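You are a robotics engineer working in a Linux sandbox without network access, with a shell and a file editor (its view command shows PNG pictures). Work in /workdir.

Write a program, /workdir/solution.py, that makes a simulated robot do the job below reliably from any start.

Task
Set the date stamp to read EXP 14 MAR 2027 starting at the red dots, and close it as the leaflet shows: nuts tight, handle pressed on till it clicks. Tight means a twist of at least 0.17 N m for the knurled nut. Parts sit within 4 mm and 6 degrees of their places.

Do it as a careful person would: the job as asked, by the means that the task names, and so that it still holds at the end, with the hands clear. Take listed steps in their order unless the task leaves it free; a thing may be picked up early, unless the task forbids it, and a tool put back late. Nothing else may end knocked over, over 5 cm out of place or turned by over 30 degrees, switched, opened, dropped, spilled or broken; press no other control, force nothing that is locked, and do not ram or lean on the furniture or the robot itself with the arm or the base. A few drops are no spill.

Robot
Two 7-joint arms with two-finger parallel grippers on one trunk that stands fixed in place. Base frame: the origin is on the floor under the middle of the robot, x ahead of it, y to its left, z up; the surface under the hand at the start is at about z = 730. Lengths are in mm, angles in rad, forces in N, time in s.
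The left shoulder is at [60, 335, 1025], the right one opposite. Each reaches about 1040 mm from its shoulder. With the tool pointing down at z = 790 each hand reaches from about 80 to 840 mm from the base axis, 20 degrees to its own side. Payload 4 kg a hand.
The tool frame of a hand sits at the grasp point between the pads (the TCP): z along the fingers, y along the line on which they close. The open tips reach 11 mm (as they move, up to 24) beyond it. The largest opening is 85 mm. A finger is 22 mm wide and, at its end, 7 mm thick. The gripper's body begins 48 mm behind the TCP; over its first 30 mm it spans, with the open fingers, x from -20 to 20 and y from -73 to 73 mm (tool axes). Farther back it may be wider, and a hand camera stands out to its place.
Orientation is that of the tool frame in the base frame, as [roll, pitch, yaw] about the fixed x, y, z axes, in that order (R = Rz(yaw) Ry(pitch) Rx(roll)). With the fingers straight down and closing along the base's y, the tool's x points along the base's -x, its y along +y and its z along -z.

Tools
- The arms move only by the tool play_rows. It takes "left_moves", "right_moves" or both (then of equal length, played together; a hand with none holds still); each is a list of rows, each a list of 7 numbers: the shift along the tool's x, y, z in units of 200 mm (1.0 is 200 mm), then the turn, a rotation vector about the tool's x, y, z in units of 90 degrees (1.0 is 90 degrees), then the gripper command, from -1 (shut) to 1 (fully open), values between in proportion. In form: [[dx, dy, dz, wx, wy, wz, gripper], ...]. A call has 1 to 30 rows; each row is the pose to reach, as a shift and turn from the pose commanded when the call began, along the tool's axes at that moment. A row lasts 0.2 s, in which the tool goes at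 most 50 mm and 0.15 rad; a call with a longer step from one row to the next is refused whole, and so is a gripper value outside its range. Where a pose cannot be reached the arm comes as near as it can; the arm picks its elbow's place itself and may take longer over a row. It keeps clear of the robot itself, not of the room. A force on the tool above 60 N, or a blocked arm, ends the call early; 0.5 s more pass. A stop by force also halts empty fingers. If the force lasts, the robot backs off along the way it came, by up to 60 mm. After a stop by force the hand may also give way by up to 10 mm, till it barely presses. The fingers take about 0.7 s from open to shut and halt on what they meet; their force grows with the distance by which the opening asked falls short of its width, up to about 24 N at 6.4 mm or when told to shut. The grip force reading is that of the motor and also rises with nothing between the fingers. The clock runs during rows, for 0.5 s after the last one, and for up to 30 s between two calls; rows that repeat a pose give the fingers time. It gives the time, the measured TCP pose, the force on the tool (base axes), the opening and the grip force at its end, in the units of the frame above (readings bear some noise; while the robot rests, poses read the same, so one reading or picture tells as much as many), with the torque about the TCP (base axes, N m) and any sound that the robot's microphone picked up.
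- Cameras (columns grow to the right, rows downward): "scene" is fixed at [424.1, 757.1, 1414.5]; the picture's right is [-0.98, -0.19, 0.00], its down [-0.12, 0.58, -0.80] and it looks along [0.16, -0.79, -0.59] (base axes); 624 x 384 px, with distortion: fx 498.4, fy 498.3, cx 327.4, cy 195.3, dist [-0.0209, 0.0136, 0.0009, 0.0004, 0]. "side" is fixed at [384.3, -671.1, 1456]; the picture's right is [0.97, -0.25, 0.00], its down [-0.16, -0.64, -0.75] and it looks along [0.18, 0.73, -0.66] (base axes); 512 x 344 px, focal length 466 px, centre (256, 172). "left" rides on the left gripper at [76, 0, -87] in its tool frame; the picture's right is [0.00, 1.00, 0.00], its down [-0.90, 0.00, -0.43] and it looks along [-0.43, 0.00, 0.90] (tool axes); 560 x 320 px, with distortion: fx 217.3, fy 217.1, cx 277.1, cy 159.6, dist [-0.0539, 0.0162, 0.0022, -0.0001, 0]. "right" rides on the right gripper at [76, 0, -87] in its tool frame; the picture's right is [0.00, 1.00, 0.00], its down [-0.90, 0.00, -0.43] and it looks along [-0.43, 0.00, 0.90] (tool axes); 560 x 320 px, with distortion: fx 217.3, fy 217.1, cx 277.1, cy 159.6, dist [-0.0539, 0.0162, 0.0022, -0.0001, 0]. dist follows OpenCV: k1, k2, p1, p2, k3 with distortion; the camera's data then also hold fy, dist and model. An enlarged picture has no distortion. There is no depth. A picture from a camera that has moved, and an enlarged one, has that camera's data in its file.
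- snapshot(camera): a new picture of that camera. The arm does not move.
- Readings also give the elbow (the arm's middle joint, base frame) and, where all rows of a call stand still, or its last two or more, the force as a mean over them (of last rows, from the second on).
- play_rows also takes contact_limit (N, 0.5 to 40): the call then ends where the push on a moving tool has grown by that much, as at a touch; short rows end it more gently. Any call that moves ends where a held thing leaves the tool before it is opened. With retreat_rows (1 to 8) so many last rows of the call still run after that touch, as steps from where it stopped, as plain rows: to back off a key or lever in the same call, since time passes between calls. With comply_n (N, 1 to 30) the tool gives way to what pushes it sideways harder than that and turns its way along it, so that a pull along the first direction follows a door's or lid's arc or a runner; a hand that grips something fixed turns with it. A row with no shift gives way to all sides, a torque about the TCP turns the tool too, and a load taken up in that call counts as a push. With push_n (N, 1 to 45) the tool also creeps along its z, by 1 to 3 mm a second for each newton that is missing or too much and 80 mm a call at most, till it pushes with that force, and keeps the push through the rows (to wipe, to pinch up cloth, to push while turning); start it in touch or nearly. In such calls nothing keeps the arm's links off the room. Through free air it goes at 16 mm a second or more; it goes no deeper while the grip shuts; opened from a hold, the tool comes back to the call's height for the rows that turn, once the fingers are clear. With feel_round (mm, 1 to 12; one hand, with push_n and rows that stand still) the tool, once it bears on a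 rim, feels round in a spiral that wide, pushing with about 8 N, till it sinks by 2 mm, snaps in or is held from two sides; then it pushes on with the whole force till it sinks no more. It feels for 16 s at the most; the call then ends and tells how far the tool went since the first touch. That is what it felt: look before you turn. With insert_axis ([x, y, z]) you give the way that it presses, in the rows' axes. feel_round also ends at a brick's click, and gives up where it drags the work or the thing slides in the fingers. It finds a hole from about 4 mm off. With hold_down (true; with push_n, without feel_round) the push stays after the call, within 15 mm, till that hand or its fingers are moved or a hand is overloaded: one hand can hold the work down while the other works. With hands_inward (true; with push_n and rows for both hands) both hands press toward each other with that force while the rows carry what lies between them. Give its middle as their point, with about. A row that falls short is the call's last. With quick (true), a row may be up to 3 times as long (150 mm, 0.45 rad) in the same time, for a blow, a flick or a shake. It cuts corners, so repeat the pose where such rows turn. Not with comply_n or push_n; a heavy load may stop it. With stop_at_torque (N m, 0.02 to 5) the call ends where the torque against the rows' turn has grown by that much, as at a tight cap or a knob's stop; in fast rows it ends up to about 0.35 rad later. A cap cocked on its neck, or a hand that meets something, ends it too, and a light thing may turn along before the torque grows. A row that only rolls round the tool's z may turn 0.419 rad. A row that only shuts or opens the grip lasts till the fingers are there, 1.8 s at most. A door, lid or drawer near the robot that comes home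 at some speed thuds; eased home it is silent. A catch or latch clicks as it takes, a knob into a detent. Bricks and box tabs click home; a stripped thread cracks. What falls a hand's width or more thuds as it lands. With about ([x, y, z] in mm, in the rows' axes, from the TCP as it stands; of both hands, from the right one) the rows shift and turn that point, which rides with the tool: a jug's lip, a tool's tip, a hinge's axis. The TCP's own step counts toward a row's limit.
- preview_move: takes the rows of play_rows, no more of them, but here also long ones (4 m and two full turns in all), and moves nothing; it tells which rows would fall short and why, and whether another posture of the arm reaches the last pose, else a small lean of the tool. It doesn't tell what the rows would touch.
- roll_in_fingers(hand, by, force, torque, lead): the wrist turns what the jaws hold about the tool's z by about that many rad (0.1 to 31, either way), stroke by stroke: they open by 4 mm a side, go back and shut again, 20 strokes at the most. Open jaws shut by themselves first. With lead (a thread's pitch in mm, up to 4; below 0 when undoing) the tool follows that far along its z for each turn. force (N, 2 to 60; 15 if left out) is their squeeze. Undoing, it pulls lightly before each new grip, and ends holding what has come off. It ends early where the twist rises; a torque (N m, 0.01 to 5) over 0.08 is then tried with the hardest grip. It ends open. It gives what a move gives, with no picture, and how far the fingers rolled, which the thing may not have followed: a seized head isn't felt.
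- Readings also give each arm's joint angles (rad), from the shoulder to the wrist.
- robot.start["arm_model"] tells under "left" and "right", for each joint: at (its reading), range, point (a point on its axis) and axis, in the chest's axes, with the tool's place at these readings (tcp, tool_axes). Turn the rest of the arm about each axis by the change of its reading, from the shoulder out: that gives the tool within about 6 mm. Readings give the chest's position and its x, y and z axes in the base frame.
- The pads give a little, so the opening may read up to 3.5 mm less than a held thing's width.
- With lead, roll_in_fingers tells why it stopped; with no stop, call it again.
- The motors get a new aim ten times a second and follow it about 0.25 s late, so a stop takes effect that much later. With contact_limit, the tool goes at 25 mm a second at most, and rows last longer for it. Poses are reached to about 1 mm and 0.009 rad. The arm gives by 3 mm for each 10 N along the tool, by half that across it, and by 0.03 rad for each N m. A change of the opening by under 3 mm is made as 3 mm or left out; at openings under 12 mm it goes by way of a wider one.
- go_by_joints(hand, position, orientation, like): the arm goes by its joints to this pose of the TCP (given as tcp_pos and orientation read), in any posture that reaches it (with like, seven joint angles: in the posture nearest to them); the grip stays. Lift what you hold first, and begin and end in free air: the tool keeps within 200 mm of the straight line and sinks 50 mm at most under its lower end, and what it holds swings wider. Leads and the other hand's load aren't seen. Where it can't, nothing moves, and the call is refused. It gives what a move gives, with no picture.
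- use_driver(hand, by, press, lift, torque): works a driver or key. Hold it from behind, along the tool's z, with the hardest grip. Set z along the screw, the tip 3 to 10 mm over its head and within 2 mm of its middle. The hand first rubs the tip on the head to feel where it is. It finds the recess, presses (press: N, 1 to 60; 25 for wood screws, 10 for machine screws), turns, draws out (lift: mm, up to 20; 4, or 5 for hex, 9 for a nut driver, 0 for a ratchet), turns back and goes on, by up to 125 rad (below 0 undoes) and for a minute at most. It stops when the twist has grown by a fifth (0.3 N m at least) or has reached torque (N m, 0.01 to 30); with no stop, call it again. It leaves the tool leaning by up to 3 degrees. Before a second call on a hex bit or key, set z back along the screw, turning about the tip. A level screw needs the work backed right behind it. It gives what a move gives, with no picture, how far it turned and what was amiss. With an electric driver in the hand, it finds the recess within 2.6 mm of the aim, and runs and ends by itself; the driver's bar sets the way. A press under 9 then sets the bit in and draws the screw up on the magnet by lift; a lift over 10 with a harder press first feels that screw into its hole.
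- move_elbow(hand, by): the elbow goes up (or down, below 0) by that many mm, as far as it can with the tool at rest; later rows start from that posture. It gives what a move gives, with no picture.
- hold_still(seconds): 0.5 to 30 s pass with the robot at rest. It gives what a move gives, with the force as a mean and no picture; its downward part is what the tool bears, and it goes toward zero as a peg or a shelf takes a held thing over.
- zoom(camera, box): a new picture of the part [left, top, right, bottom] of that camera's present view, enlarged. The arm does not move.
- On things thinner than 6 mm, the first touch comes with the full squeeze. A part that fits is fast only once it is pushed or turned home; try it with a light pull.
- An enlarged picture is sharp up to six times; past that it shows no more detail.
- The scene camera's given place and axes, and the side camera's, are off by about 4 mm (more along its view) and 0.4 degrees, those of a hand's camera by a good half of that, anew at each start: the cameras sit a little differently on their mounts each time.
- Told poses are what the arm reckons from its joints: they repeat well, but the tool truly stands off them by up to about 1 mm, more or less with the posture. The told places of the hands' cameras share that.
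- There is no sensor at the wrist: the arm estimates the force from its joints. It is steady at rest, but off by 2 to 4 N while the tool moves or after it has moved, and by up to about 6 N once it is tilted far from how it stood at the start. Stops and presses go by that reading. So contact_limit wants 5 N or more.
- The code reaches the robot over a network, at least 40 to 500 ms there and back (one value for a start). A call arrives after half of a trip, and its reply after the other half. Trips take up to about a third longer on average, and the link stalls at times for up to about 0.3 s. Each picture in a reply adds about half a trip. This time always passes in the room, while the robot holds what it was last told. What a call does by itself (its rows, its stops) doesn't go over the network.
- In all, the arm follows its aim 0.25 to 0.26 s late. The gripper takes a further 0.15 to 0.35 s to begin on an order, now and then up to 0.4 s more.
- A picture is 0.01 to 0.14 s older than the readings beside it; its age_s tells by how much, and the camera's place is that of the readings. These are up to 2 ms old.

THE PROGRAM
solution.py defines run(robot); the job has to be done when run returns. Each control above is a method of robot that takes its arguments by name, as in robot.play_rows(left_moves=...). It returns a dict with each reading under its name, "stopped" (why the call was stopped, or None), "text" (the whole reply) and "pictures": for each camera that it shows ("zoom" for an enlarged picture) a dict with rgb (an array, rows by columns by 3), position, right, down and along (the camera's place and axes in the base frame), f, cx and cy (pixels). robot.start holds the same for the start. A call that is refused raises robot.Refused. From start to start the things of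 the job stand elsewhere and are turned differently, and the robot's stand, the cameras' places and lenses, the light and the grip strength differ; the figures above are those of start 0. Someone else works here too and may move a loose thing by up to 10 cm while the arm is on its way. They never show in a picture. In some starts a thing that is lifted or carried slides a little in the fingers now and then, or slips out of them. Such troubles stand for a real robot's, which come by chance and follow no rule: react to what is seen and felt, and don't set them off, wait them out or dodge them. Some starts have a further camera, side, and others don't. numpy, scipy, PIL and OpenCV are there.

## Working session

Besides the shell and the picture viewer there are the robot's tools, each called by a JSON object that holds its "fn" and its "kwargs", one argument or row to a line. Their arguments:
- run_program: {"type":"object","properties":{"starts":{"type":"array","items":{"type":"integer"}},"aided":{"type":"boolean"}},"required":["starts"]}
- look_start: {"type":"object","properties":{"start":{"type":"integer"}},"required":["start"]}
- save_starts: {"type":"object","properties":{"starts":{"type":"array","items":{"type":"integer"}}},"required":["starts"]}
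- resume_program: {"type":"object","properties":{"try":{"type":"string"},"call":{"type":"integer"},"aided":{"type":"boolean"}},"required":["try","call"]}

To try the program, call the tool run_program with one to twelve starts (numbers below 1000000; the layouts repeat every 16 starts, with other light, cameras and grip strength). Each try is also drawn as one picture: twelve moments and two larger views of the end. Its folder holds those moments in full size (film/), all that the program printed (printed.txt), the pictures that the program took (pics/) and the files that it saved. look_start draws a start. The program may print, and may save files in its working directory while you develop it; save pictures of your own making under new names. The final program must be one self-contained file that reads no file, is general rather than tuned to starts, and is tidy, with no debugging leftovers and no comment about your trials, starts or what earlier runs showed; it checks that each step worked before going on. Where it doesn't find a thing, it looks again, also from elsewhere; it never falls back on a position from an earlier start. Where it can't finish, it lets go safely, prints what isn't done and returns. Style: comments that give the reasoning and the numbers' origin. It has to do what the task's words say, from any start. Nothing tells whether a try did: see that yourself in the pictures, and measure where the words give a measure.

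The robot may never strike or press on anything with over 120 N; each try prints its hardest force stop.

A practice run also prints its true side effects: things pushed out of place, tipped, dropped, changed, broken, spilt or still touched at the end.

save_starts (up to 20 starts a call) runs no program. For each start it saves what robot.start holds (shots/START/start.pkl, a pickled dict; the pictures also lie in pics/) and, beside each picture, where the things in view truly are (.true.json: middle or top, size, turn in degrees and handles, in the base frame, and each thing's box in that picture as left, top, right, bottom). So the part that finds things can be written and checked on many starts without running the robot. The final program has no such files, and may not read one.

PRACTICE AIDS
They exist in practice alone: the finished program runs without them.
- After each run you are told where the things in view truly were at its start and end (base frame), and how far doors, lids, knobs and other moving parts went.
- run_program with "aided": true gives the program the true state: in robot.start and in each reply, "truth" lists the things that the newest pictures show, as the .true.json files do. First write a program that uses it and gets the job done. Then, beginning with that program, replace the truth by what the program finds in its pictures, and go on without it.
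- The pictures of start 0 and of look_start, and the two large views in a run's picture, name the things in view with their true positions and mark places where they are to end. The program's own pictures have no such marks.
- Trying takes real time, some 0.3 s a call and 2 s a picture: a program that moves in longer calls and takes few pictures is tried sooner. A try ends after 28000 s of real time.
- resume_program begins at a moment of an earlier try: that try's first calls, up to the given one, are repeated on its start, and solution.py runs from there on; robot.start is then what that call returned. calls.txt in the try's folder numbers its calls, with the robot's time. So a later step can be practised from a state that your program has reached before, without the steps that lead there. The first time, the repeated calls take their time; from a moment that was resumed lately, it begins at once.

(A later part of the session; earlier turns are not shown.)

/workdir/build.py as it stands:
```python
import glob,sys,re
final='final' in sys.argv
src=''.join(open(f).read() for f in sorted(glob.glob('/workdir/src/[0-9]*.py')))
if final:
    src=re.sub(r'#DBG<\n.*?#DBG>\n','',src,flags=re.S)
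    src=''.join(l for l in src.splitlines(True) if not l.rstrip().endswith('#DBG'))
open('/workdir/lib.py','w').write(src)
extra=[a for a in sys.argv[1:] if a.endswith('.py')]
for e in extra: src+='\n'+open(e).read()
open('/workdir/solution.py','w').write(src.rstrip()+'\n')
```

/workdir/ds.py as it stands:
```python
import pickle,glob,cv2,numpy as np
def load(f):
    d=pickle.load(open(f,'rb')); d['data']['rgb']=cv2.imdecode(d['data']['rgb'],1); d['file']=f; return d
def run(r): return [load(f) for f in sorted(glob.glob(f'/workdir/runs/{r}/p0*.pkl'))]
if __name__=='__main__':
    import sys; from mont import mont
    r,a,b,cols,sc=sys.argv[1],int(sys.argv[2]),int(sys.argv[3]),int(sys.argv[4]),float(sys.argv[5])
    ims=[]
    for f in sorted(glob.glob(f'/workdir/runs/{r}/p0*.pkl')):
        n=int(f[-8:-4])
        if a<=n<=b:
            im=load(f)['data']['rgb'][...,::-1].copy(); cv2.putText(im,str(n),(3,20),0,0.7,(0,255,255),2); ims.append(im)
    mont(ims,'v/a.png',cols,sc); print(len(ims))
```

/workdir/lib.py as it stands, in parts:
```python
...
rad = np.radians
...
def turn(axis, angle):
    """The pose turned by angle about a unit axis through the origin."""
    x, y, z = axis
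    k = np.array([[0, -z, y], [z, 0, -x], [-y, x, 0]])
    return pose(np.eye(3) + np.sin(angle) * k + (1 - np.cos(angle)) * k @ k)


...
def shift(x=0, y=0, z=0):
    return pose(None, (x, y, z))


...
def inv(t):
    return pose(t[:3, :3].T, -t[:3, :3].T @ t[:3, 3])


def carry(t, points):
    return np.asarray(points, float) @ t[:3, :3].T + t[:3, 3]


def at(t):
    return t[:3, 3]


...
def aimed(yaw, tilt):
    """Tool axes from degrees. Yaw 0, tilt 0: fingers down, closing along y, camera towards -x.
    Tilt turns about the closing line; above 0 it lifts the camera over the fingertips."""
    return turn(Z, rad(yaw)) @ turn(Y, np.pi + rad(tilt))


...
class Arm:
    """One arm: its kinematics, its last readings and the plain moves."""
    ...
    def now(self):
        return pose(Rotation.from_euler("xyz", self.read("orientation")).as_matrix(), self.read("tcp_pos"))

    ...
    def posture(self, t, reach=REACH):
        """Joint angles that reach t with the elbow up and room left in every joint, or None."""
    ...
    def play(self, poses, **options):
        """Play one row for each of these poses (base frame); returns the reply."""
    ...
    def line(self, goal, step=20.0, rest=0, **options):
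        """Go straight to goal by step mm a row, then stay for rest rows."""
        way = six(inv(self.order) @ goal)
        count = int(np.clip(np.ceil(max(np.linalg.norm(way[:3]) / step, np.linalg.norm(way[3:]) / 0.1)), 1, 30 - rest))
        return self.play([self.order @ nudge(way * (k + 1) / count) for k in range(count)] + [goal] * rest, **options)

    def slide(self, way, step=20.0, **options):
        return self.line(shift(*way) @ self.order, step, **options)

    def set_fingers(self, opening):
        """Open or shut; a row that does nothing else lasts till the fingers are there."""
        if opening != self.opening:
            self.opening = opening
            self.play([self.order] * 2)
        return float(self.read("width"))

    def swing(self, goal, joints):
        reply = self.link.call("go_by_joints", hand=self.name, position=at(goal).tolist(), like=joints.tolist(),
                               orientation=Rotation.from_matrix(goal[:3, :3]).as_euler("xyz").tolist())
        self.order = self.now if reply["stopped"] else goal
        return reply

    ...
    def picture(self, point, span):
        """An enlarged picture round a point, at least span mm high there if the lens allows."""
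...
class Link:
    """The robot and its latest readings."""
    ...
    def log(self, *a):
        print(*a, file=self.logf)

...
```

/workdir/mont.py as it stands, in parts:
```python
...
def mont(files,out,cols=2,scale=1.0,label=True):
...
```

View /workdir/v/a.png

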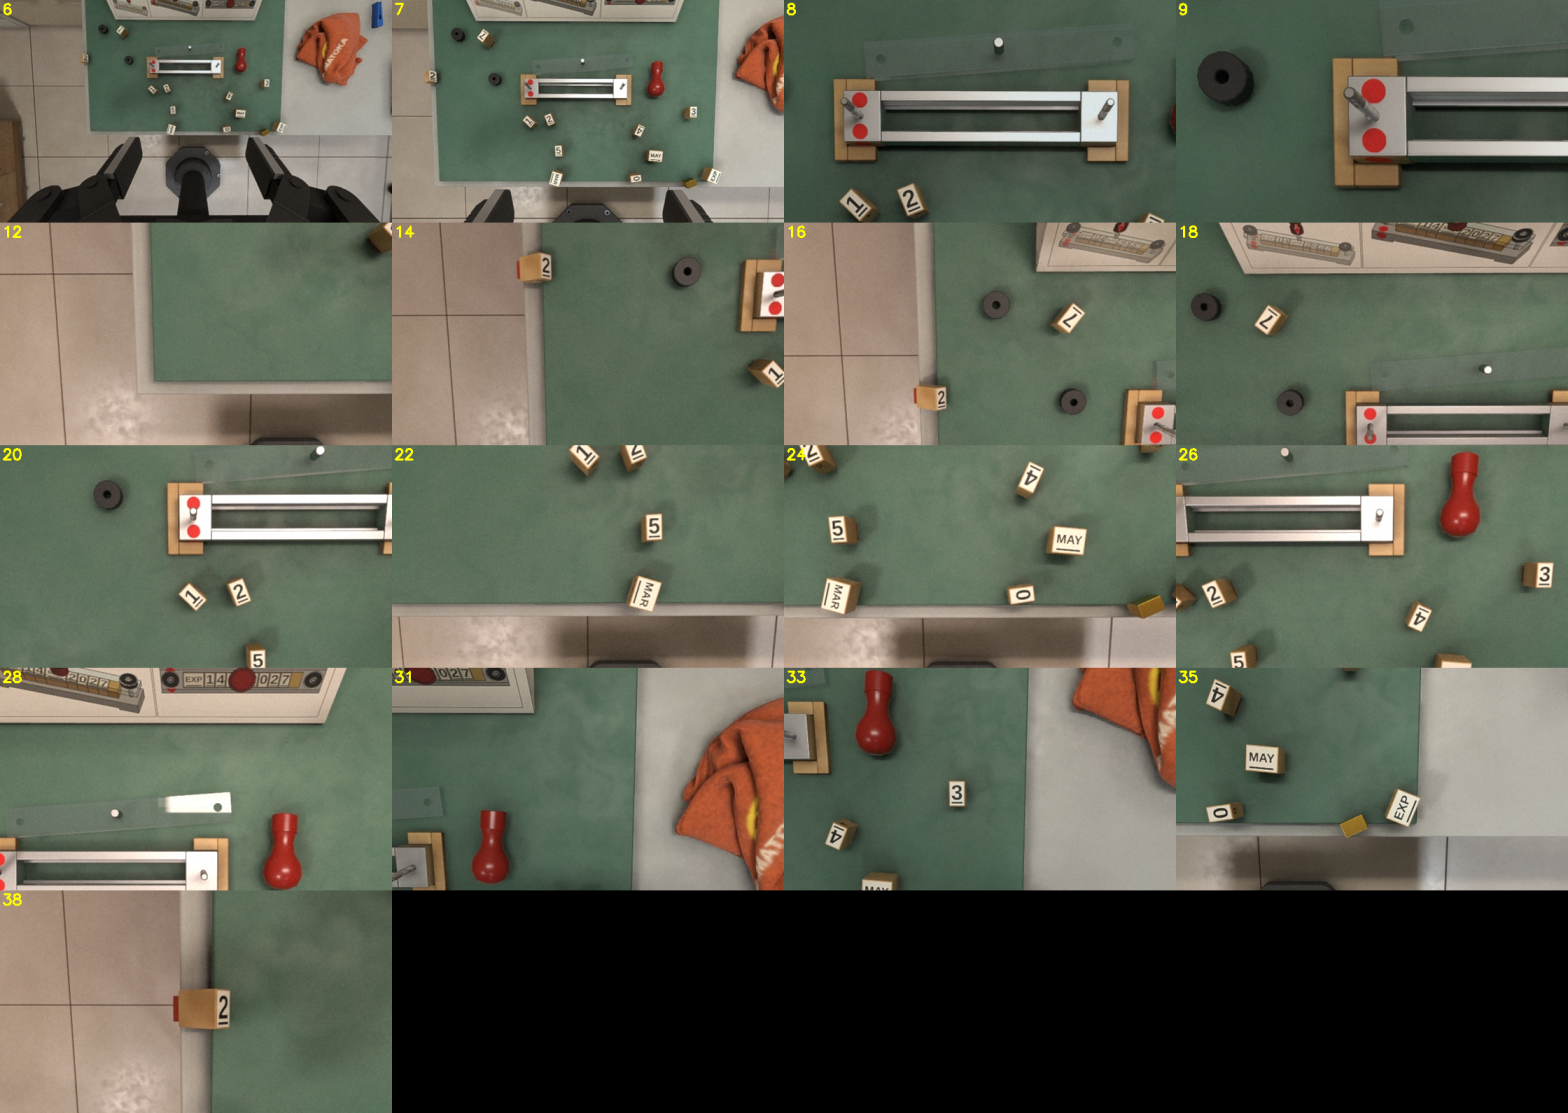

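{"fn": "run_program", "kwargs": {
  "starts": [8,10,12,13,4,5,6,7],
  "aided": true
}}

```text
start 8: the program ran to its end; ended at 114 s after 84 calls; force stops 0; side effects: none; picture: runs/011_start8/film.png
truly, at the start (base frame, mm): expiry type block middle [625.0, -116.0, 758.0], turned 45.0 degrees; figure one type block middle [503.0, 197.0, 758.0], turned 144.0 degrees; figure four type block middle [702.0, -368.0, 737.0], turned -123.0 degrees; march type block middle [792.0, 161.0, 758.0], turned 97.0 degrees; figure two type block middle [718.0, -305.0, 758.0], turned -119.0 degrees; figure zero type block middle [515.0, -165.0, 758.0], turned 154.0 degrees; figure two type block middle [498.0, 255.0, 758.0], turned -114.0 degrees; figure seven type block middle [580.0, 189.0, 758.0], turned 20.0 degrees; brass wedge middle [582.0, 69.0, 756.0], turned 156.0 degrees; clear back plate middle [790.0, -25.0, 755.0], turned -90.0 degrees; knurled nut middle [781.0, 260.0, 748.0], turned 176.0 degrees; knurled nut middle [727.0, 180.0, 748.0], turned -132.0 degrees; stamp handle middle [757.0, -255.0, 757.0], turned -28.0 degrees; may type block middle [555.0, -190.0, 758.0], turned -95.0 degrees; figure three type block middle [645.0, -265.0, 758.0], turned -90.0 degrees; figure five type block middle [565.0, 10.0, 758.0], turned -87.0 degrees
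truly, at the end (base frame, mm): expiry type block middle [625.0, -116.0, 758.0], turned 45.0 degrees; figure one type block middle [503.0, 197.0, 758.0], turned 144.0 degrees; figure four type block middle [702.0, -368.0, 737.0], turned -123.0 degrees; march type block middle [792.0, 161.0, 758.0], turned 97.0 degrees; figure two type block middle [718.0, -305.0, 758.0], turned -119.0 degrees; figure zero type block middle [515.0, -165.0, 758.0], turned 154.0 degrees; figure two type block middle [498.0, 255.0, 758.0], turned -114.0 degrees; figure seven type block middle [580.0, 189.0, 758.0], turned 20.0 degrees; brass wedge middle [582.0, 69.0, 756.0], turned 156.0 degrees; clear back plate middle [790.0, -25.0, 755.0], turned -90.0 degrees; knurled nut middle [781.0, 260.0, 748.0], turned 176.0 degrees; knurled nut middle [727.0, 180.0, 748.0], turned -132.0 degrees; stamp handle middle [757.0, -255.0, 757.0], turned -28.0 degrees; figure three type block middle [645.0, -265.0, 758.0], turned -90.0 degrees; may type block middle [555.0, -190.0, 758.0], turned -95.0 degrees; orange t-shirt middle [760.0, -478.0, 752.0], its own corners (two of the hem, then the upper outer ends) [[783.0, -529.0, 733.0], [754.0, -474.0, 732.0], [822.0, -446.0, 731.0], [645.0, -522.0, 731.0]], the middle of its top edge [725.0, -433.0, 732.0], 22% lying open

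start 10: the program ran to its end; ended at 111 s after 85 calls; force stops 0; side effects: none; picture: runs/011_start10/film.png
truly, at the start (base frame, mm): expiry type block middle [607.0, -300.0, 746.0], turned 66.0 degrees; figure one type block middle [635.0, 311.0, 758.0], turned 81.0 degrees; figure four type block middle [605.0, -164.0, 758.0], turned -162.0 degrees; march type block middle [597.0, 178.0, 758.0], turned 130.0 degrees; figure two type block middle [632.0, 37.0, 758.0], turned 111.0 degrees; figure zero type block middle [503.0, -111.0, 758.0], turned -144.0 degrees; figure two type block middle [634.0, 107.0, 758.0], turned 123.0 degrees; figure seven type block middle [752.0, 147.0, 758.0], turned 104.0 degrees; brass wedge middle [565.0, -87.0, 756.0], turned -82.0 degrees; clear back plate middle [799.0, 80.0, 755.0], turned 89.0 degrees; knurled nut middle [817.0, 270.0, 748.0], turned 147.0 degrees; knurled nut middle [713.0, 219.0, 748.0], turned -17.0 degrees; stamp handle middle [739.0, -137.0, 757.0], turned -156.0 degrees; may type block middle [555.0, -140.0, 758.0], turned -95.0 degrees; figure three type block middle [645.0, -215.0, 758.0], turned -90.0 degrees; figure five type block middle [565.0, 60.0, 758.0], turned -87.0 degrees
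truly, at the end (base frame, mm): expiry type block middle [607.0, -300.0, 746.0], turned 66.0 degrees; figure one type block middle [635.0, 311.0, 758.0], turned 81.0 degrees; figure four type block middle [605.0, -164.0, 758.0], turned -162.0 degrees; march type block middle [597.0, 178.0, 758.0], turned 130.0 degrees; figure two type block middle [632.0, 37.0, 758.0], turned 111.0 degrees; figure zero type block middle [503.0, -111.0, 758.0], turned -144.0 degrees; figure two type block middle [634.0, 107.0, 758.0], turned 123.0 degrees; figure seven type block middle [752.0, 147.0, 758.0], turned 104.0 degrees; brass wedge middle [565.0, -87.0, 756.0], turned -82.0 degrees; clear back plate middle [799.0, 80.0, 755.0], turned 89.0 degrees; knurled nut middle [817.0, 270.0, 748.0], turned 147.0 degrees; knurled nut middle [713.0, 219.0, 748.0], turned -17.0 degrees; stamp handle middle [739.0, -137.0, 757.0], turned -156.0 degrees; figure three type block middle [645.0, -215.0, 758.0], turned -90.0 degrees; may type block middle [555.0, -140.0, 758.0], turned -95.0 degrees; orange t-shirt middle [760.0, -428.0, 752.0], its own corners (two of the hem, then the upper outer ends) [[783.0, -479.0, 733.0], [754.0, -424.0, 732.0], [822.0, -396.0, 731.0], [645.0, -472.0, 731.0]], the middle of its top edge [725.0, -383.0, 732.0], 22% lying open

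start 12: the program ran to its end; ended at 126 s after 82 calls; force stops 0; side effects: none; picture: runs/011_start12/film.png
truly, at the start (base frame, mm): expiry type block middle [669.0, -75.0, 758.0], turned -38.0 degrees; figure one type block middle [347.0, -9.0, 758.0], turned 160.0 degrees; figure four type block middle [465.0, 12.0, 758.0], turned -79.0 degrees; march type block middle [651.0, -124.0, 758.0], turned -137.0 degrees; figure two type block middle [884.0, 68.0, 758.0], turned -46.0 degrees; figure zero type block middle [512.0, -175.0, 758.0], turned -35.0 degrees; figure two type block middle [445.0, 88.0, 758.0], turned -31.0 degrees; figure seven type block middle [373.0, -118.0, 758.0], turned 34.0 degrees; brass wedge middle [834.0, -100.0, 756.0], turned 155.0 degrees; clear back plate middle [625.0, 90.0, 755.0], turned 0.0 degrees; knurled nut middle [367.0, 120.0, 748.0], turned -59.0 degrees; knurled nut middle [394.0, 47.0, 748.0], turned -175.0 degrees; stamp handle middle [853.0, 24.0, 757.0], turned 159.0 degrees; leaflet middle [625.0, 234.0, 875.0], turned 0.0 degrees; figure five type block middle [590.0, -135.0, 758.0], turned 3.0 degrees; stamp frame middle [625.0, -5.0, 772.0], turned 0.0 degrees
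truly, at the end (base frame, mm): expiry type block middle [669.0, -75.0, 758.0], turned -38.0 degrees; figure one type block middle [347.0, -9.0, 758.0], turned 160.0 degrees; figure four type block middle [465.0, 12.0, 758.0], turned -79.0 degrees; march type block middle [651.0, -124.0, 758.0], turned -137.0 degrees; figure two type block middle [884.0, 68.0, 758.0], turned -46.0 degrees; figure zero type block middle [512.0, -175.0, 758.0], turned -35.0 degrees; figure two type block middle [445.0, 88.0, 758.0], turned -31.0 degrees; figure seven type block middle [373.0, -118.0, 758.0], turned 34.0 degrees; brass wedge middle [834.0, -100.0, 756.0], turned 155.0 degrees; clear back plate middle [625.0, 90.0, 755.0], turned 0.0 degrees; knurled nut middle [367.0, 120.0, 748.0], turned -59.0 degrees; knurled nut middle [394.0, 47.0, 748.0], turned -175.0 degrees; stamp handle middle [853.0, 24.0, 757.0], turned 159.0 degrees; figure five type block middle [590.0, -135.0, 758.0], turned 3.0 degrees; stamp frame middle [625.0, -5.0, 772.0], turned 0.0 degrees; green work board middle [625.0, 70.0, 740.0], turned 0.0 degrees
truly, parts that move: door lever turns from 0 (shut) to 40 (open) degrees: -0 at the start, -0 to -0 on the way, -0 at the end

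start 13: the program ran to its end; ended at 112 s after 87 calls; force stops 0; side effects: none; picture: runs/011_start13/film.png
truly, at the start (base frame, mm): expiry type block middle [597.0, 27.0, 758.0], turned 9.0 degrees; figure one type block middle [724.0, 136.0, 758.0], turned -80.0 degrees; figure four type block middle [542.0, -133.0, 758.0], turned 76.0 degrees; march type block middle [707.0, 175.0, 758.0], turned 100.0 degrees; figure two type block middle [692.0, -259.0, 758.0], turned -99.0 degrees; figure zero type block middle [511.0, -222.0, 758.0], turned 174.0 degrees; figure two type block middle [567.0, -53.0, 758.0], turned 37.0 degrees; figure seven type block middle [632.0, -180.0, 758.0], turned -110.0 degrees; brass wedge middle [569.0, 119.0, 756.0], turned 168.0 degrees; clear back plate middle [799.0, -266.0, 755.0], turned -89.0 degrees; knurled nut middle [761.0, 177.0, 748.0], turned 133.0 degrees; knurled nut middle [788.0, 96.0, 748.0], turned 110.0 degrees; stamp handle middle [738.0, -299.0, 757.0], turned 156.0 degrees; may type block middle [555.0, -290.0, 758.0], turned -95.0 degrees; figure three type block middle [645.0, -365.0, 758.0], turned -90.0 degrees; figure five type block middle [565.0, -90.0, 758.0], turned -87.0 degrees
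truly, at the end (base frame, mm): expiry type block middle [597.0, 27.0, 758.0], turned 9.0 degrees; figure one type block middle [724.0, 136.0, 758.0], turned -80.0 degrees; figure four type block middle [542.0, -133.0, 758.0], turned 76.0 degrees; march type block middle [707.0, 175.0, 758.0], turned 100.0 degrees; figure two type block middle [692.0, -259.0, 758.0], turned -99.0 degrees; figure zero type block middle [511.0, -222.0, 758.0], turned 174.0 degrees; figure two type block middle [567.0, -53.0, 758.0], turned 37.0 degrees; figure seven type block middle [632.0, -180.0, 758.0], turned -110.0 degrees; brass wedge middle [569.0, 119.0, 756.0], turned 168.0 degrees; clear back plate middle [799.0, -266.0, 755.0], turned -89.0 degrees; knurled nut middle [761.0, 177.0, 748.0], turned 133.0 degrees; knurled nut middle [788.0, 96.0, 748.0], turned 110.0 degrees; stamp handle middle [738.0, -299.0, 757.0], turned 156.0 degrees; figure three type block middle [645.0, -365.0, 758.0], turned -90.0 degrees; may type block middle [555.0, -290.0, 758.0], turned -95.0 degrees; stamp frame middle [695.0, -125.0, 772.0], turned -90.0 degrees

start 4: the program ran to its end; ended at 131 s after 77 calls; force stops 0; side effects: none; picture: runs/011_start4/film.png
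truly, at the start (base frame, mm): expiry type block middle [793.0, -115.0, 758.0], turned -163.0 degrees; figure one type block middle [298.0, -142.0, 758.0], turned -145.0 degrees; figure four type block middle [505.0, -85.0, 758.0], turned 70.0 degrees; march type block middle [449.0, -126.0, 758.0], turned 177.0 degrees; figure two type block middle [763.0, 48.0, 758.0], turned -112.0 degrees; figure zero type block middle [668.0, 90.0, 758.0], turned 123.0 degrees; figure two type block middle [632.0, -46.0, 758.0], turned 81.0 degrees; figure seven type block middle [333.0, 48.0, 758.0], turned -88.0 degrees; brass wedge middle [739.0, -137.0, 756.0], turned -171.0 degrees; clear back plate middle [575.0, 140.0, 755.0], turned 0.0 degrees; knurled nut middle [314.0, 191.0, 748.0], turned 148.0 degrees; knurled nut middle [411.0, 60.0, 748.0], turned 68.0 degrees; stamp handle middle [739.0, 101.0, 757.0], turned -155.0 degrees; figure five type block middle [540.0, -85.0, 758.0], turned 3.0 degrees; leaflet middle [575.0, 284.0, 875.0], turned 0.0 degrees; green work board middle [575.0, 120.0, 740.0], turned 0.0 degrees
truly, at the end (base frame, mm): expiry type block middle [793.0, -115.0, 758.0], turned -163.0 degrees; figure one type block middle [298.0, -142.0, 758.0], turned -145.0 degrees; figure four type block middle [505.0, -85.0, 758.0], turned 70.0 degrees; march type block middle [449.0, -126.0, 758.0], turned 177.0 degrees; figure two type block middle [763.0, 48.0, 758.0], turned -112.0 degrees; figure zero type block middle [668.0, 90.0, 758.0], turned 123.0 degrees; figure two type block middle [632.0, -46.0, 758.0], turned 81.0 degrees; figure seven type block middle [333.0, 48.0, 758.0], turned -88.0 degrees; brass wedge middle [739.0, -137.0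, 756.0], turned -171.0 degrees; clear back plate middle [575.0, 140.0, 755.0], turned 0.0 degrees; knurled nut middle [314.0, 191.0, 748.0], turned 148.0 degrees; knurled nut middle [411.0, 60.0, 748.0], turned 68.0 degrees; stamp handle middle [739.0, 101.0, 757.0], turned -155.0 degrees; figure five type block middle [540.0, -85.0, 758.0], turned 3.0 degrees; stamp frame middle [575.0, 45.0, 772.0], turned 0.0 degrees; green work board middle [575.0, 120.0, 740.0], turned 0.0 degrees
truly, parts that move: door lever turns from 0 (shut) to 40 (open) degrees: -0 at the start, -0 to -0 on the way, -0 at the end

start 5: the program ran to its end; ended at 109 s after 87 calls; force stops 0; side effects: none; picture: runs/011_start5/film.png
truly, at the start (base frame, mm): expiry type block middle [605.0, 16.0, 758.0], turned -95.0 degrees; figure one type block middle [717.0, 120.0, 758.0], turned 144.0 degrees; figure four type block middle [651.0, -42.0, 758.0], turned -161.0 degrees; march type block middle [608.0, 208.0, 758.0], turned 74.0 degrees; figure two type block middle [498.0, -310.0, 758.0], turned -131.0 degrees; figure zero type block middle [715.0, -179.0, 758.0], turned -107.0 degrees; figure two type block middle [628.0, 67.0, 758.0], turned 89.0 degrees; figure seven type block middle [512.0, -15.0, 758.0], turned 167.0 degrees; brass wedge middle [497.0, -266.0, 756.0], turned 54.0 degrees; clear back plate middle [790.0, -25.0, 755.0], turned -90.0 degrees; knurled nut middle [725.0, 274.0, 748.0], turned 64.0 degrees; knurled nut middle [736.0, 173.0, 748.0], turned 25.0 degrees; stamp handle middle [711.0, -234.0, 757.0], turned 71.0 degrees; may type block middle [555.0, -190.0, 758.0], turned -95.0 degrees; figure three type block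 middle [645.0, -265.0, 758.0], turned -90.0 degrees; figure five type block middle [565.0, 10.0, 758.0], turned -87.0 degrees
truly, at the end (base frame, mm): expiry type block middle [605.0, 16.0, 758.0], turned -95.0 degrees; figure one type block middle [717.0, 120.0, 758.0], turned 144.0 degrees; figure four type block middle [651.0, -42.0, 758.0], turned -161.0 degrees; march type block middle [608.0, 208.0, 758.0], turned 74.0 degrees; figure two type block middle [498.0, -310.0, 758.0], turned -131.0 degrees; figure zero type block middle [715.0, -179.0, 758.0], turned -107.0 degrees; figure two type block middle [628.0, 67.0, 758.0], turned 89.0 degrees; figure seven type block middle [512.0, -15.0, 758.0], turned 167.0 degrees; brass wedge middle [497.0, -266.0, 756.0], turned 54.0 degrees; clear back plate middle [790.0, -25.0, 755.0], turned -90.0 degrees; knurled nut middle [725.0, 274.0, 748.0], turned 64.0 degrees; knurled nut middle [736.0, 173.0, 748.0], turned 25.0 degrees; stamp handle middle [711.0, -234.0, 757.0], turned 71.0 degrees; may type block middle [555.0, -190.0, 758.0], turned -95.0 degrees; figure three type block middle [645.0, -265.0, 758.0], turned -90.0 degrees; figure five type block middle [565.0, 10.0, 758.0], turned -87.0 degrees

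start 6: the program ran to its end; ended at 102 s after 85 calls; force stops 0; side effects: none; picture: runs/011_start6/film.png
truly, at the start (base frame, mm): expiry type block middle [641.0, -48.0, 758.0], turned -38.0 degrees; figure one type block middle [640.0, 173.0, 758.0], turned -131.0 degrees; figure four type block middle [650.0, 77.0, 758.0], turned -167.0 degrees; march type block middle [581.0, 46.0, 758.0], turned 112.0 degrees; figure two type block middle [654.0, -118.0, 758.0], turned -148.0 degrees; figure zero type block middle [628.0, 38.0, 758.0], turned 9.0 degrees; figure two type block middle [743.0, 205.0, 758.0], turned -81.0 degrees; figure seven type block middle [523.0, 255.0, 758.0], turned -156.0 degrees; brass wedge middle [640.0, -204.0, 756.0], turned -40.0 degrees; clear back plate middle [790.0, 75.0, 755.0], turned -90.0 degrees; knurled nut middle [754.0, 354.0, 748.0], turned -104.0 degrees; knurled nut middle [790.0, 306.0, 748.0], turned 74.0 degrees; stamp handle middle [706.0, -172.0, 757.0], turned -99.0 degrees; may type block middle [555.0, -90.0, 758.0], turned -95.0 degrees; figure three type block middle [645.0, -165.0, 758.0], turned -90.0 degrees; figure five type block middle [565.0, 110.0, 758.0], turned -87.0 degrees
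truly, at the end (base frame, mm): expiry type block middle [641.0, -48.0, 758.0], turned -38.0 degrees; figure one type block middle [640.0, 173.0, 758.0], turned -131.0 degrees; figure four type block middle [650.0, 77.0, 758.0], turned -167.0 degrees; march type block middle [581.0, 46.0, 758.0], turned 112.0 degrees; figure two type block middle [654.0, -118.0, 758.0], turned -148.0 degrees; figure zero type block middle [628.0, 38.0, 758.0], turned 9.0 degrees; figure two type block middle [743.0, 205.0, 758.0], turned -81.0 degrees; figure seven type block middle [523.0, 255.0, 758.0], turned -156.0 degrees; brass wedge middle [640.0, -204.0, 756.0], turned -40.0 degrees; clear back plate middle [790.0, 75.0, 755.0], turned -90.0 degrees; knurled nut middle [754.0, 354.0, 748.0], turned -104.0 degrees; knurled nut middle [790.0, 306.0, 748.0], turned 74.0 degrees; stamp handle middle [706.0, -172.0, 757.0], turned -99.0 degrees; figure three type block middle [645.0, -165.0, 758.0], turned -90.0 degrees; may type block middle [555.0, -90.0, 758.0], turned -95.0 degrees; orange t-shirt middle [760.0, -378.0, 752.0], its own corners (two of the hem, then the upper outer ends) [[783.0, -429.0, 733.0], [754.0, -374.0, 732.0], [822.0, -346.0, 731.0], [645.0, -422.0, 731.0]], the middle of its top edge [725.0, -333.0, 732.0], 22% lying open

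start 7: the program ran to its end; ended at 122 s after 87 calls; force stops 0; side effects: none; picture: runs/011_start7/film.png
truly, at the start (base frame, mm): expiry type block middle [500.0, -111.0, 758.0], turned -58.0 degrees; figure one type block middle [614.0, 44.0, 758.0], turned -41.0 degrees; figure four type block middle [798.0, 136.0, 758.0], turned -38.0 degrees; march type block middle [595.0, 133.0, 758.0], turned -9.0 degrees; figure two type block middle [743.0, -169.0, 758.0], turned -2.0 degrees; figure zero type block middle [704.0, -157.0, 758.0], turned -179.0 degrees; figure two type block middle [499.0, 33.0, 758.0], turned 38.0 degrees; figure seven type block middle [639.0, 141.0, 758.0], turned -20.0 degrees; brass wedge middle [654.0, 214.0, 756.0], turned 50.0 degrees; clear back plate middle [790.0, -25.0, 755.0], turned -90.0 degrees; knurled nut middle [724.0, 222.0, 748.0], turned 75.0 degrees; knurled nut middle [748.0, 71.0, 748.0], turned -7.0 degrees; stamp handle middle [751.0, -260.0, 757.0], turned 124.0 degrees; figure five type block middle [565.0, 10.0, 758.0], turned -87.0 degrees; may type block middle [555.0, -190.0, 758.0], turned -95.0 degrees; figure three type block middle [645.0, -265.0, 758.0], turned -90.0 degrees
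truly, at the end (base frame, mm): expiry type block middle [500.0, -111.0, 758.0], turned -58.0 degrees; figure one type block middle [614.0, 44.0, 758.0], turned -41.0 degrees; figure four type block middle [798.0, 136.0, 758.0], turned -38.0 degrees; march type block middle [595.0, 133.0, 758.0], turned -9.0 degrees; figure two type block middle [743.0, -169.0, 758.0], turned -2.0 degrees; figure zero type block middle [704.0, -157.0, 758.0], turned -179.0 degrees; figure two type block middle [499.0, 33.0, 758.0], turned 38.0 degrees; figure seven type block middle [639.0, 141.0, 758.0], turned -20.0 degrees; brass wedge middle [654.0, 214.0, 756.0], turned 50.0 degrees; clear back plate middle [790.0, -25.0, 755.0], turned -90.0 degrees; knurled nut middle [724.0, 222.0, 748.0], turned 75.0 degrees; knurled nut middle [748.0, 71.0, 748.0], turned -7.0 degrees; stamp handle middle [751.0, -260.0, 757.0], turned 124.0 degrees; figure three type block middle [645.0, -265.0, 758.0], turned -90.0 degrees; may type block middle [555.0, -190.0, 758.0], turned -95.0 degrees; stamp frame middle [695.0, -25.0, 772.0], turned -90.0 degrees
```

```bash
cd /workdir && cat > expc.py <<'E'
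import os,pickle
FR={0:(695,25,-90),1:(695,75,-90),2:(695,25,-90),3:(575,45,0),4:(575,45,0),5:(695,-25,-90),6:(695,75,-90),7:(695,-25,-90),8:(695,-25,-90),9:(695,75,-90),10:(695,25,-90),11:(575,45,0),12:(625,-5,0),13:(695,-125,-90),14:(695,75,-90),15:(695,25,-90)}
class E:
    def __init__(s,robot,st=5):
        fx,fy,fyaw=FR[st%16]; s.F=shift(fx,fy,760)@turn(Z,rad(fyaw)); s.robot=robot
        if 'arm_model' not in robot.start:
            s0=pickle.load(open(f'/workdir/shots/{st}/start.pkl','rb')); robot.start['arm_model']=s0['arm_model']; robot.start['pictures']=s0['pictures']
        s.L=Link(robot); s.arms=[Arm(s.L,'left'),Arm(s.L,'right')]; s.cur=None
        s.T=pickle.load(open(f'/workdir/runs/011_start{st}/truth.pkl','rb'))
    def get(s,name,k=0):
        t=[t for t in s.T if name in t['name']][k]
        return shift(*t['centre'][:2],t['foot_top_z'][1])@turn(Z,rad(t['yaw']))
    def park(s,a):
        if a.now[2,3]<930: a.slide((0,0,900-a.now[2,3]),40)
        t=shift(370,a.side*400,1170)@aimed(180+a.side*10,0); a.swing(t,a.posture(t))
    def use(s,a):
        if s.cur and s.cur is not a: s.park(s.cur)
        s.cur=a
    def go(s,a,t):
        s.use(a); q=a.posture(t); a.swing(t,q)
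    def snap(s,a,P,span=100): a.picture(P,span)
E
cat > exp2.py <<'E'
def run(robot):
    e=E(robot); F=e.F; L=e.L
    for a in e.arms:
        a.slide((0,0,1150-a.now[2,3]),40); e.park(a)
    u=-78.0; up=lambda t,h: shift(0,0,h)@t
    for name,k,w in (('expiry',0,28),('one',0,14),('four',0,14),('march',0,28),('two',0,14),('zero',0,14),('two',1,14),('seven',0,14),('wedge',0,14)):
        B=e.get(name,k); goal=F@shift(u+w/2+(1.0 if name!='wedge' else 0.6),0,16)
        C=[]
        for a in e.arms:
            for yaw in (0,180):
                G=shift(max(0,11.5-w/2),0,12)@aimed(yaw,0)
                qs=[a.posture(t) for t in (B@G,up(B@G,60),goal@G,up(goal@G,60))]
                if all(q is not None for q in qs): C.append((yaw!=180,a is not e.cur,a.name,a,G))
        _,_,_,a,G=sorted(C,key=lambda c:c[:3])[0]
        L.log('==',name,a.name)
        e.go(a,up(B@G,70)); a.set_fingers(40); e.snap(a,at(B),70); a.line(B@G,15,rest=1); e.snap(a,at(B),70)
        a.set_fingers(0); e.snap(a,at(B),50); a.slide((0,0,70)); e.snap(a,at(a.now@inv(G)),70)
        e.go(a,up(goal@G,70)); a.line(up(goal@G,38),15,rest=1); e.snap(a,at(up(goal,15)),100)
        a.line(up(goal@G,16),10,contact_limit=8); a.line(up(goal@G,-1),4,contact_limit=10,rest=1); e.snap(a,at(goal),70)
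        if name!='wedge':
            a.line(up(a.now,1),4); a.slide(F[:3,0]*-4,1,contact_limit=6,rest=2); 
        else:
            a.play([a.now]*5,push_n=25)
        L.log('block at',carry(inv(F),at(a.now@inv(G))))
        a.set_fingers(34); a.slide((0,0,70)); e.snap(a,at(goal),70)
        u+=w
    e.snap(a,at(F),200)
E
cat expc.py exp2.py > /tmp/e.py && python3 build.py /tmp/e.py
```

```text
(no output)
```

{"fn": "run_program", "kwargs": {
  "starts": [5],
  "aided": true
}}

```text
start 5: the program crashed; ended at 83 s after 44 calls; force stops 0; side effects: none; picture: runs/012_start5/film.png
truly, at the start (base frame, mm): expiry type block middle [605.0, 16.0, 758.0], turned -95.0 degrees; figure one type block middle [717.0, 120.0, 758.0], turned 144.0 degrees; figure four type block middle [651.0, -42.0, 758.0], turned -161.0 degrees; march type block middle [608.0, 208.0, 758.0], turned 74.0 degrees; figure two type block middle [498.0, -310.0, 758.0], turned -131.0 degrees; figure zero type block middle [715.0, -179.0, 758.0], turned -107.0 degrees; figure two type block middle [628.0, 67.0, 758.0], turned 89.0 degrees; figure seven type block middle [512.0, -15.0, 758.0], turned 167.0 degrees; brass wedge middle [497.0, -266.0, 756.0], turned 54.0 degrees; clear back plate middle [790.0, -25.0, 755.0], turned -90.0 degrees; knurled nut middle [725.0, 274.0, 748.0], turned 64.0 degrees; knurled nut middle [736.0, 173.0, 748.0], turned 25.0 degrees; stamp handle middle [711.0, -234.0, 757.0], turned 71.0 degrees; may type block middle [555.0, -190.0, 758.0], turned -95.0 degrees; figure three type block middle [645.0, -265.0, 758.0], turned -90.0 degrees; figure five type block middle [565.0, 10.0, 758.0], turned -87.0 degrees
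truly, at the end (base frame, mm): expiry type block middle [566.0, 98.0, 758.0], turned -96.0 degrees; figure one type block middle [695.0, 18.0, 760.0], turned -90.0 degrees; figure four type block middle [651.0, -42.0, 758.0], turned -161.0 degrees; march type block middle [608.0, 208.0, 758.0], turned 74.0 degrees; figure two type block middle [498.0, -310.0, 758.0], turned -131.0 degrees; figure zero type block middle [715.0, -179.0, 758.0], turned -107.0 degrees; figure two type block middle [628.0, 67.0, 758.0], turned 90.0 degrees; figure seven type block middle [512.0, -15.0, 758.0], turned 167.0 degrees; brass wedge middle [497.0, -266.0, 756.0], turned 54.0 degrees; clear back plate middle [790.0, -25.0, 755.0], turned -90.0 degrees; knurled nut middle [725.0, 274.0, 748.0], turned 64.0 degrees; knurled nut middle [736.0, 173.0, 748.0], turned 25.0 degrees; stamp handle middle [711.0, -234.0, 757.0], turned 71.0 degrees; stamp frame middle [695.0, -25.0, 772.0], turned -90.0 degrees; green work board middle [770.0, -25.0, 740.0], turned -90.0 degrees; figure five type block middle [580.0, 12.0, 753.0], turned -93.0 degrees
Traceback (most recent call last):
  File "solution.py", line 357, in run
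    _,_,_,a,G=sorted(C,key=lambda c:c[:3])[0]
              ~~~~~~~~~~~~~~~~~~~~~~~~~~~~^^^
IndexError: list index out of range
```

```bash
cd /workdir && cut -c1-260 runs/012_start5/log.txt; python3 ds.py 012_start5 0 50 4 0.7
```

```text
  [1] 1.0 play_rows left  p[430.4, 163.6, 1150.0] F[0.6, 0.3, -1.3] T[-0.02, -0.01, -0.15] w85.3 g0.2 
  [2] 9.0 go_by_joints left  p[370.2, 400.0, 1169.9] F[0.5, 0.6, 1.6] T[-0.1, -0.02, -0.13] w85.3 g0.1 
  [3] 10.6 play_rows right  p[514.3, -276.6, 1150.2] F[1.6, 3.3, -2.1] T[-0.44, 0.28, -0.05] w85.3 g0.0 
  [4] 19.0 go_by_joints right  p[370.1, -400.2, 1169.3] F[0.8, 1.4, -1.1] T[-0.22, 0.13, -0.03] w85.3 g0.1 
== expiry left
  [5] 22.5 go_by_joints left  p[605.1, 15.4, 857.0] F[0.1, -0.5, -1.9] T[0.13, -0.01, -0.01] w85.3 g0.0 
  [6] 24.3 play_rows left  p[604.7, 15.8, 856.7] F[0.9, 0.9, -0.2] T[-0.02, 0.09, 0.05] w40.5 g0.0 
  [7] picture left f825.8
  [8] 26.2 play_rows left  p[606.0, 16.0, 790.9] F[2.1, 2.7, 5.6] T[-0.41, 0.37, -0.01] w40.5 g0.4 
  [9] picture left f555.8
  [10] 28.0 play_rows left  p[604.9, 16.0, 787.0] F[2.1, 1.0, -0.8] T[-0.17, 0.2, -0.14] w0.0 g27.2 
  [11] picture left f757.7
  [12] 29.6 play_rows left  p[604.8, 15.8, 856.3] F[0.0, 0.3, -0.1] T[0.11, -0.11, 0.03] w0.0 g27.4 
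  [13] picture left f537.5
  [14] 31.9 go_by_joints left  p[694.6, 38.1, 857.7] F[0.0, 1.2, 0.8] T[-0.27, 0.09, -0.15] w0.0 g27.0 
  [15] 33.2 play_rows left  p[694.3, 38.2, 825.7] F[0.9, 0.9, -0.3] T[-0.13, 0.07, -0.1] w0.0 g26.8 
  [16] picture left f437.7
  [17] 34.9 play_rows left {'contact_limit': 8} p[694.6, 38.0, 803.8] F[0.9, 0.2, -0.3] T[0.0, 0.17, 0.1] w0.0 g27.2 
  [18] 36.7 play_rows left {'contact_limit': 10} p[694.5, 37.9, 786.9] F[2.2, 1.0, -0.2] T[-0.14, 0.41, 0.09] w0.0 g27.2 
  [19] picture left f533.0
  [20] 37.7 play_rows left  p[694.6, 37.9, 788.2] F[2.0, 1.7, -0.7] T[-0.19, 0.4, 0.03] w0.0 g27.3 
  [21] 39.5 play_rows left {'contact_limit': 6} p[694.6, 41.1, 788.3] F[-0.8, 0.4, -0.7] T[-0.04, -0.15, -0.11] w0.0 g27.1 
block at [-66.12399608  -0.40490727  16.300025  ]
  [22] 41.1 play_rows left  p[694.8, 41.9, 787.8] F[0.7, 2.5, -0.7] T[-0.35, 0.2, 0.07] w34.0 g0.0 
  [23] 42.5 play_rows left  p[694.5, 41.9, 858.3] F[1.1, 0.9, 0.8] T[-0.03, 0.1, -0.05] w34.0 g0.1 
  [24] picture left f825.0
== one left
  [25] 54.2 go_by_joints left  p[713.1, 122.1, 856.8] F[0.4, -0.2, 0.4] T[0.01, -0.01, -0.16] w34.0 g0.1 
  [26] 55.6 play_rows left  p[713.2, 122.1, 856.8] F[0.5, -0.1, 0.5] T[-0.01, 0.02, -0.16] w40.0 g0.1 
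  [27] picture left f835.9
  [28] 57.6 play_rows left  p[713.6, 122.6, 786.8] F[0.5, 1.6, 1.0] T[-0.28, -0.03, -0.16] w40.0 g0.0 
  [29] picture left f549.7
  [30] 59.4 play_rows left  p[713.7, 122.6, 787.2] F[0.5, 1.7, 1.5] T[-0.33, -0.02, -0.16] w21.9 g39.0 
  [31] picture left f774.1
  [32] 60.9 play_rows left  p[713.1, 122.7, 857.6] F[2.5, 1.0, -1.1] T[-0.04, 0.34, -0.2] w21.9 g38.6 
  [33] picture left f549.7
  [34] 72.7 go_by_joints left  p[695.2, 13.0, 858.1] F[1.0, -0.6, -0.1] T[0.05, 0.15, -0.12] w21.9 g38.4 
  [35] 74.1 play_rows left  p[694.8, 12.6, 825.7] F[2.2, 1.7, -0.3] T[-0.21, 0.24, 0.02] w21.9 g38.7 
  [36] picture left f443.5
  [37] 75.7 play_rows left {'contact_limit': 8} p[694.5, 12.3, 803.2] F[0.7, -0.2, -0.5] T[0.1, -0.05, 0.04] w21.9 g38.6 
  [38] 77.5 play_rows left {'contact_limit': 10} p[695.5, 12.2, 789.2] F[2.0, 1.0, 3.7] T[-0.08, 0.08, 0.09] w21.9 g38.6 
  [39] picture left f550.1
  [40] 78.5 play_rows left  p[695.2, 12.3, 789.5] F[1.2, 0.5, 0.3] T[0.08, 0.09, 0.03] w21.9 g39.0 
  [41] 80.5 play_rows left {'contact_limit': 6} p[695.7, 16.0, 790.3] F[1.5, 1.5, -0.2] T[-0.13, 0.01, 0.02] w21.9 g38.7 
block at [-45.51185417   0.65924745  18.30452122]
  [42] 81.9 play_rows left  p[695.7, 16.0, 790.4] F[1.3, 1.3, -0.2] T[-0.09, -0.03, 0.01] w34.0 g0.1 
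  [43] 83.3 play_rows left  p[695.5, 16.3, 859.6] F[0.8, 0.8, -2.5] T[-0.07, -0.12, -0.09] w33.5 g0.1 
  [44] picture left f843.4
14
```

View /workdir/v/a.png

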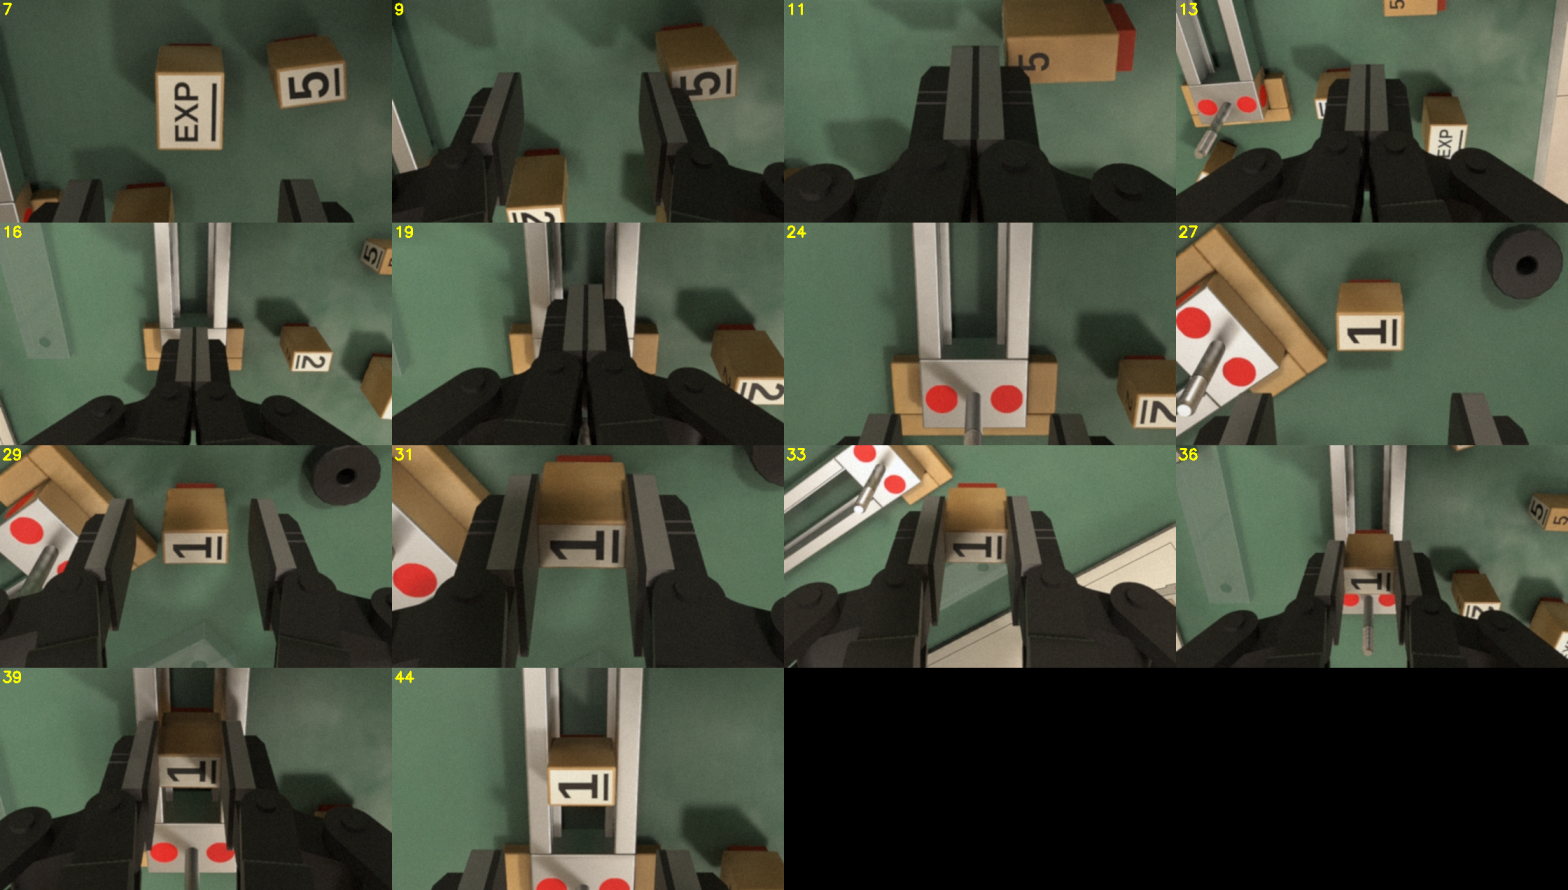

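```bash
cd /workdir
cat > t3.py <<'E'
from ds import *; from mont import mont
import sys
RUNS=['010_start2','010_start3']+[f'011_start{k}' for k in (4,5,6,7,8,10,12,13)]
def px(d,P):
    c=d['data']; Q=(np.array(P)-c['position'])@np.array([c['right'],c['down'],c['along']]).T; return np.array([c['cx'],c['cy']])+c['f']*Q[:2]/Q[2],c['f']/Q[2]
for name,out in (('wedge','w'),('handle','h'),('nut','n')):
  ims=[]
  for r in RUNS:
    T=pickle.load(open(f'runs/{r}/truth.pkl','rb')); t=[t for t in T if name in t['name']][0]; D=run(r)
    best=max(D,key=lambda d:px(d,t['centre'])[1]*(np.linalg.norm(px(d,t['centre'])[0]-(280,160))<40))
    ims.append(best['data']['rgb'][:,120:440,::-1])
  mont(ims,f'v/{out}.png',10,0.6)
cv2.imwrite('v/a.png',np.vstack([cv2.imread(f'v/{o}.png') for o in 'whn']))
E
python3 t3.py
```

```text
(no output)
```

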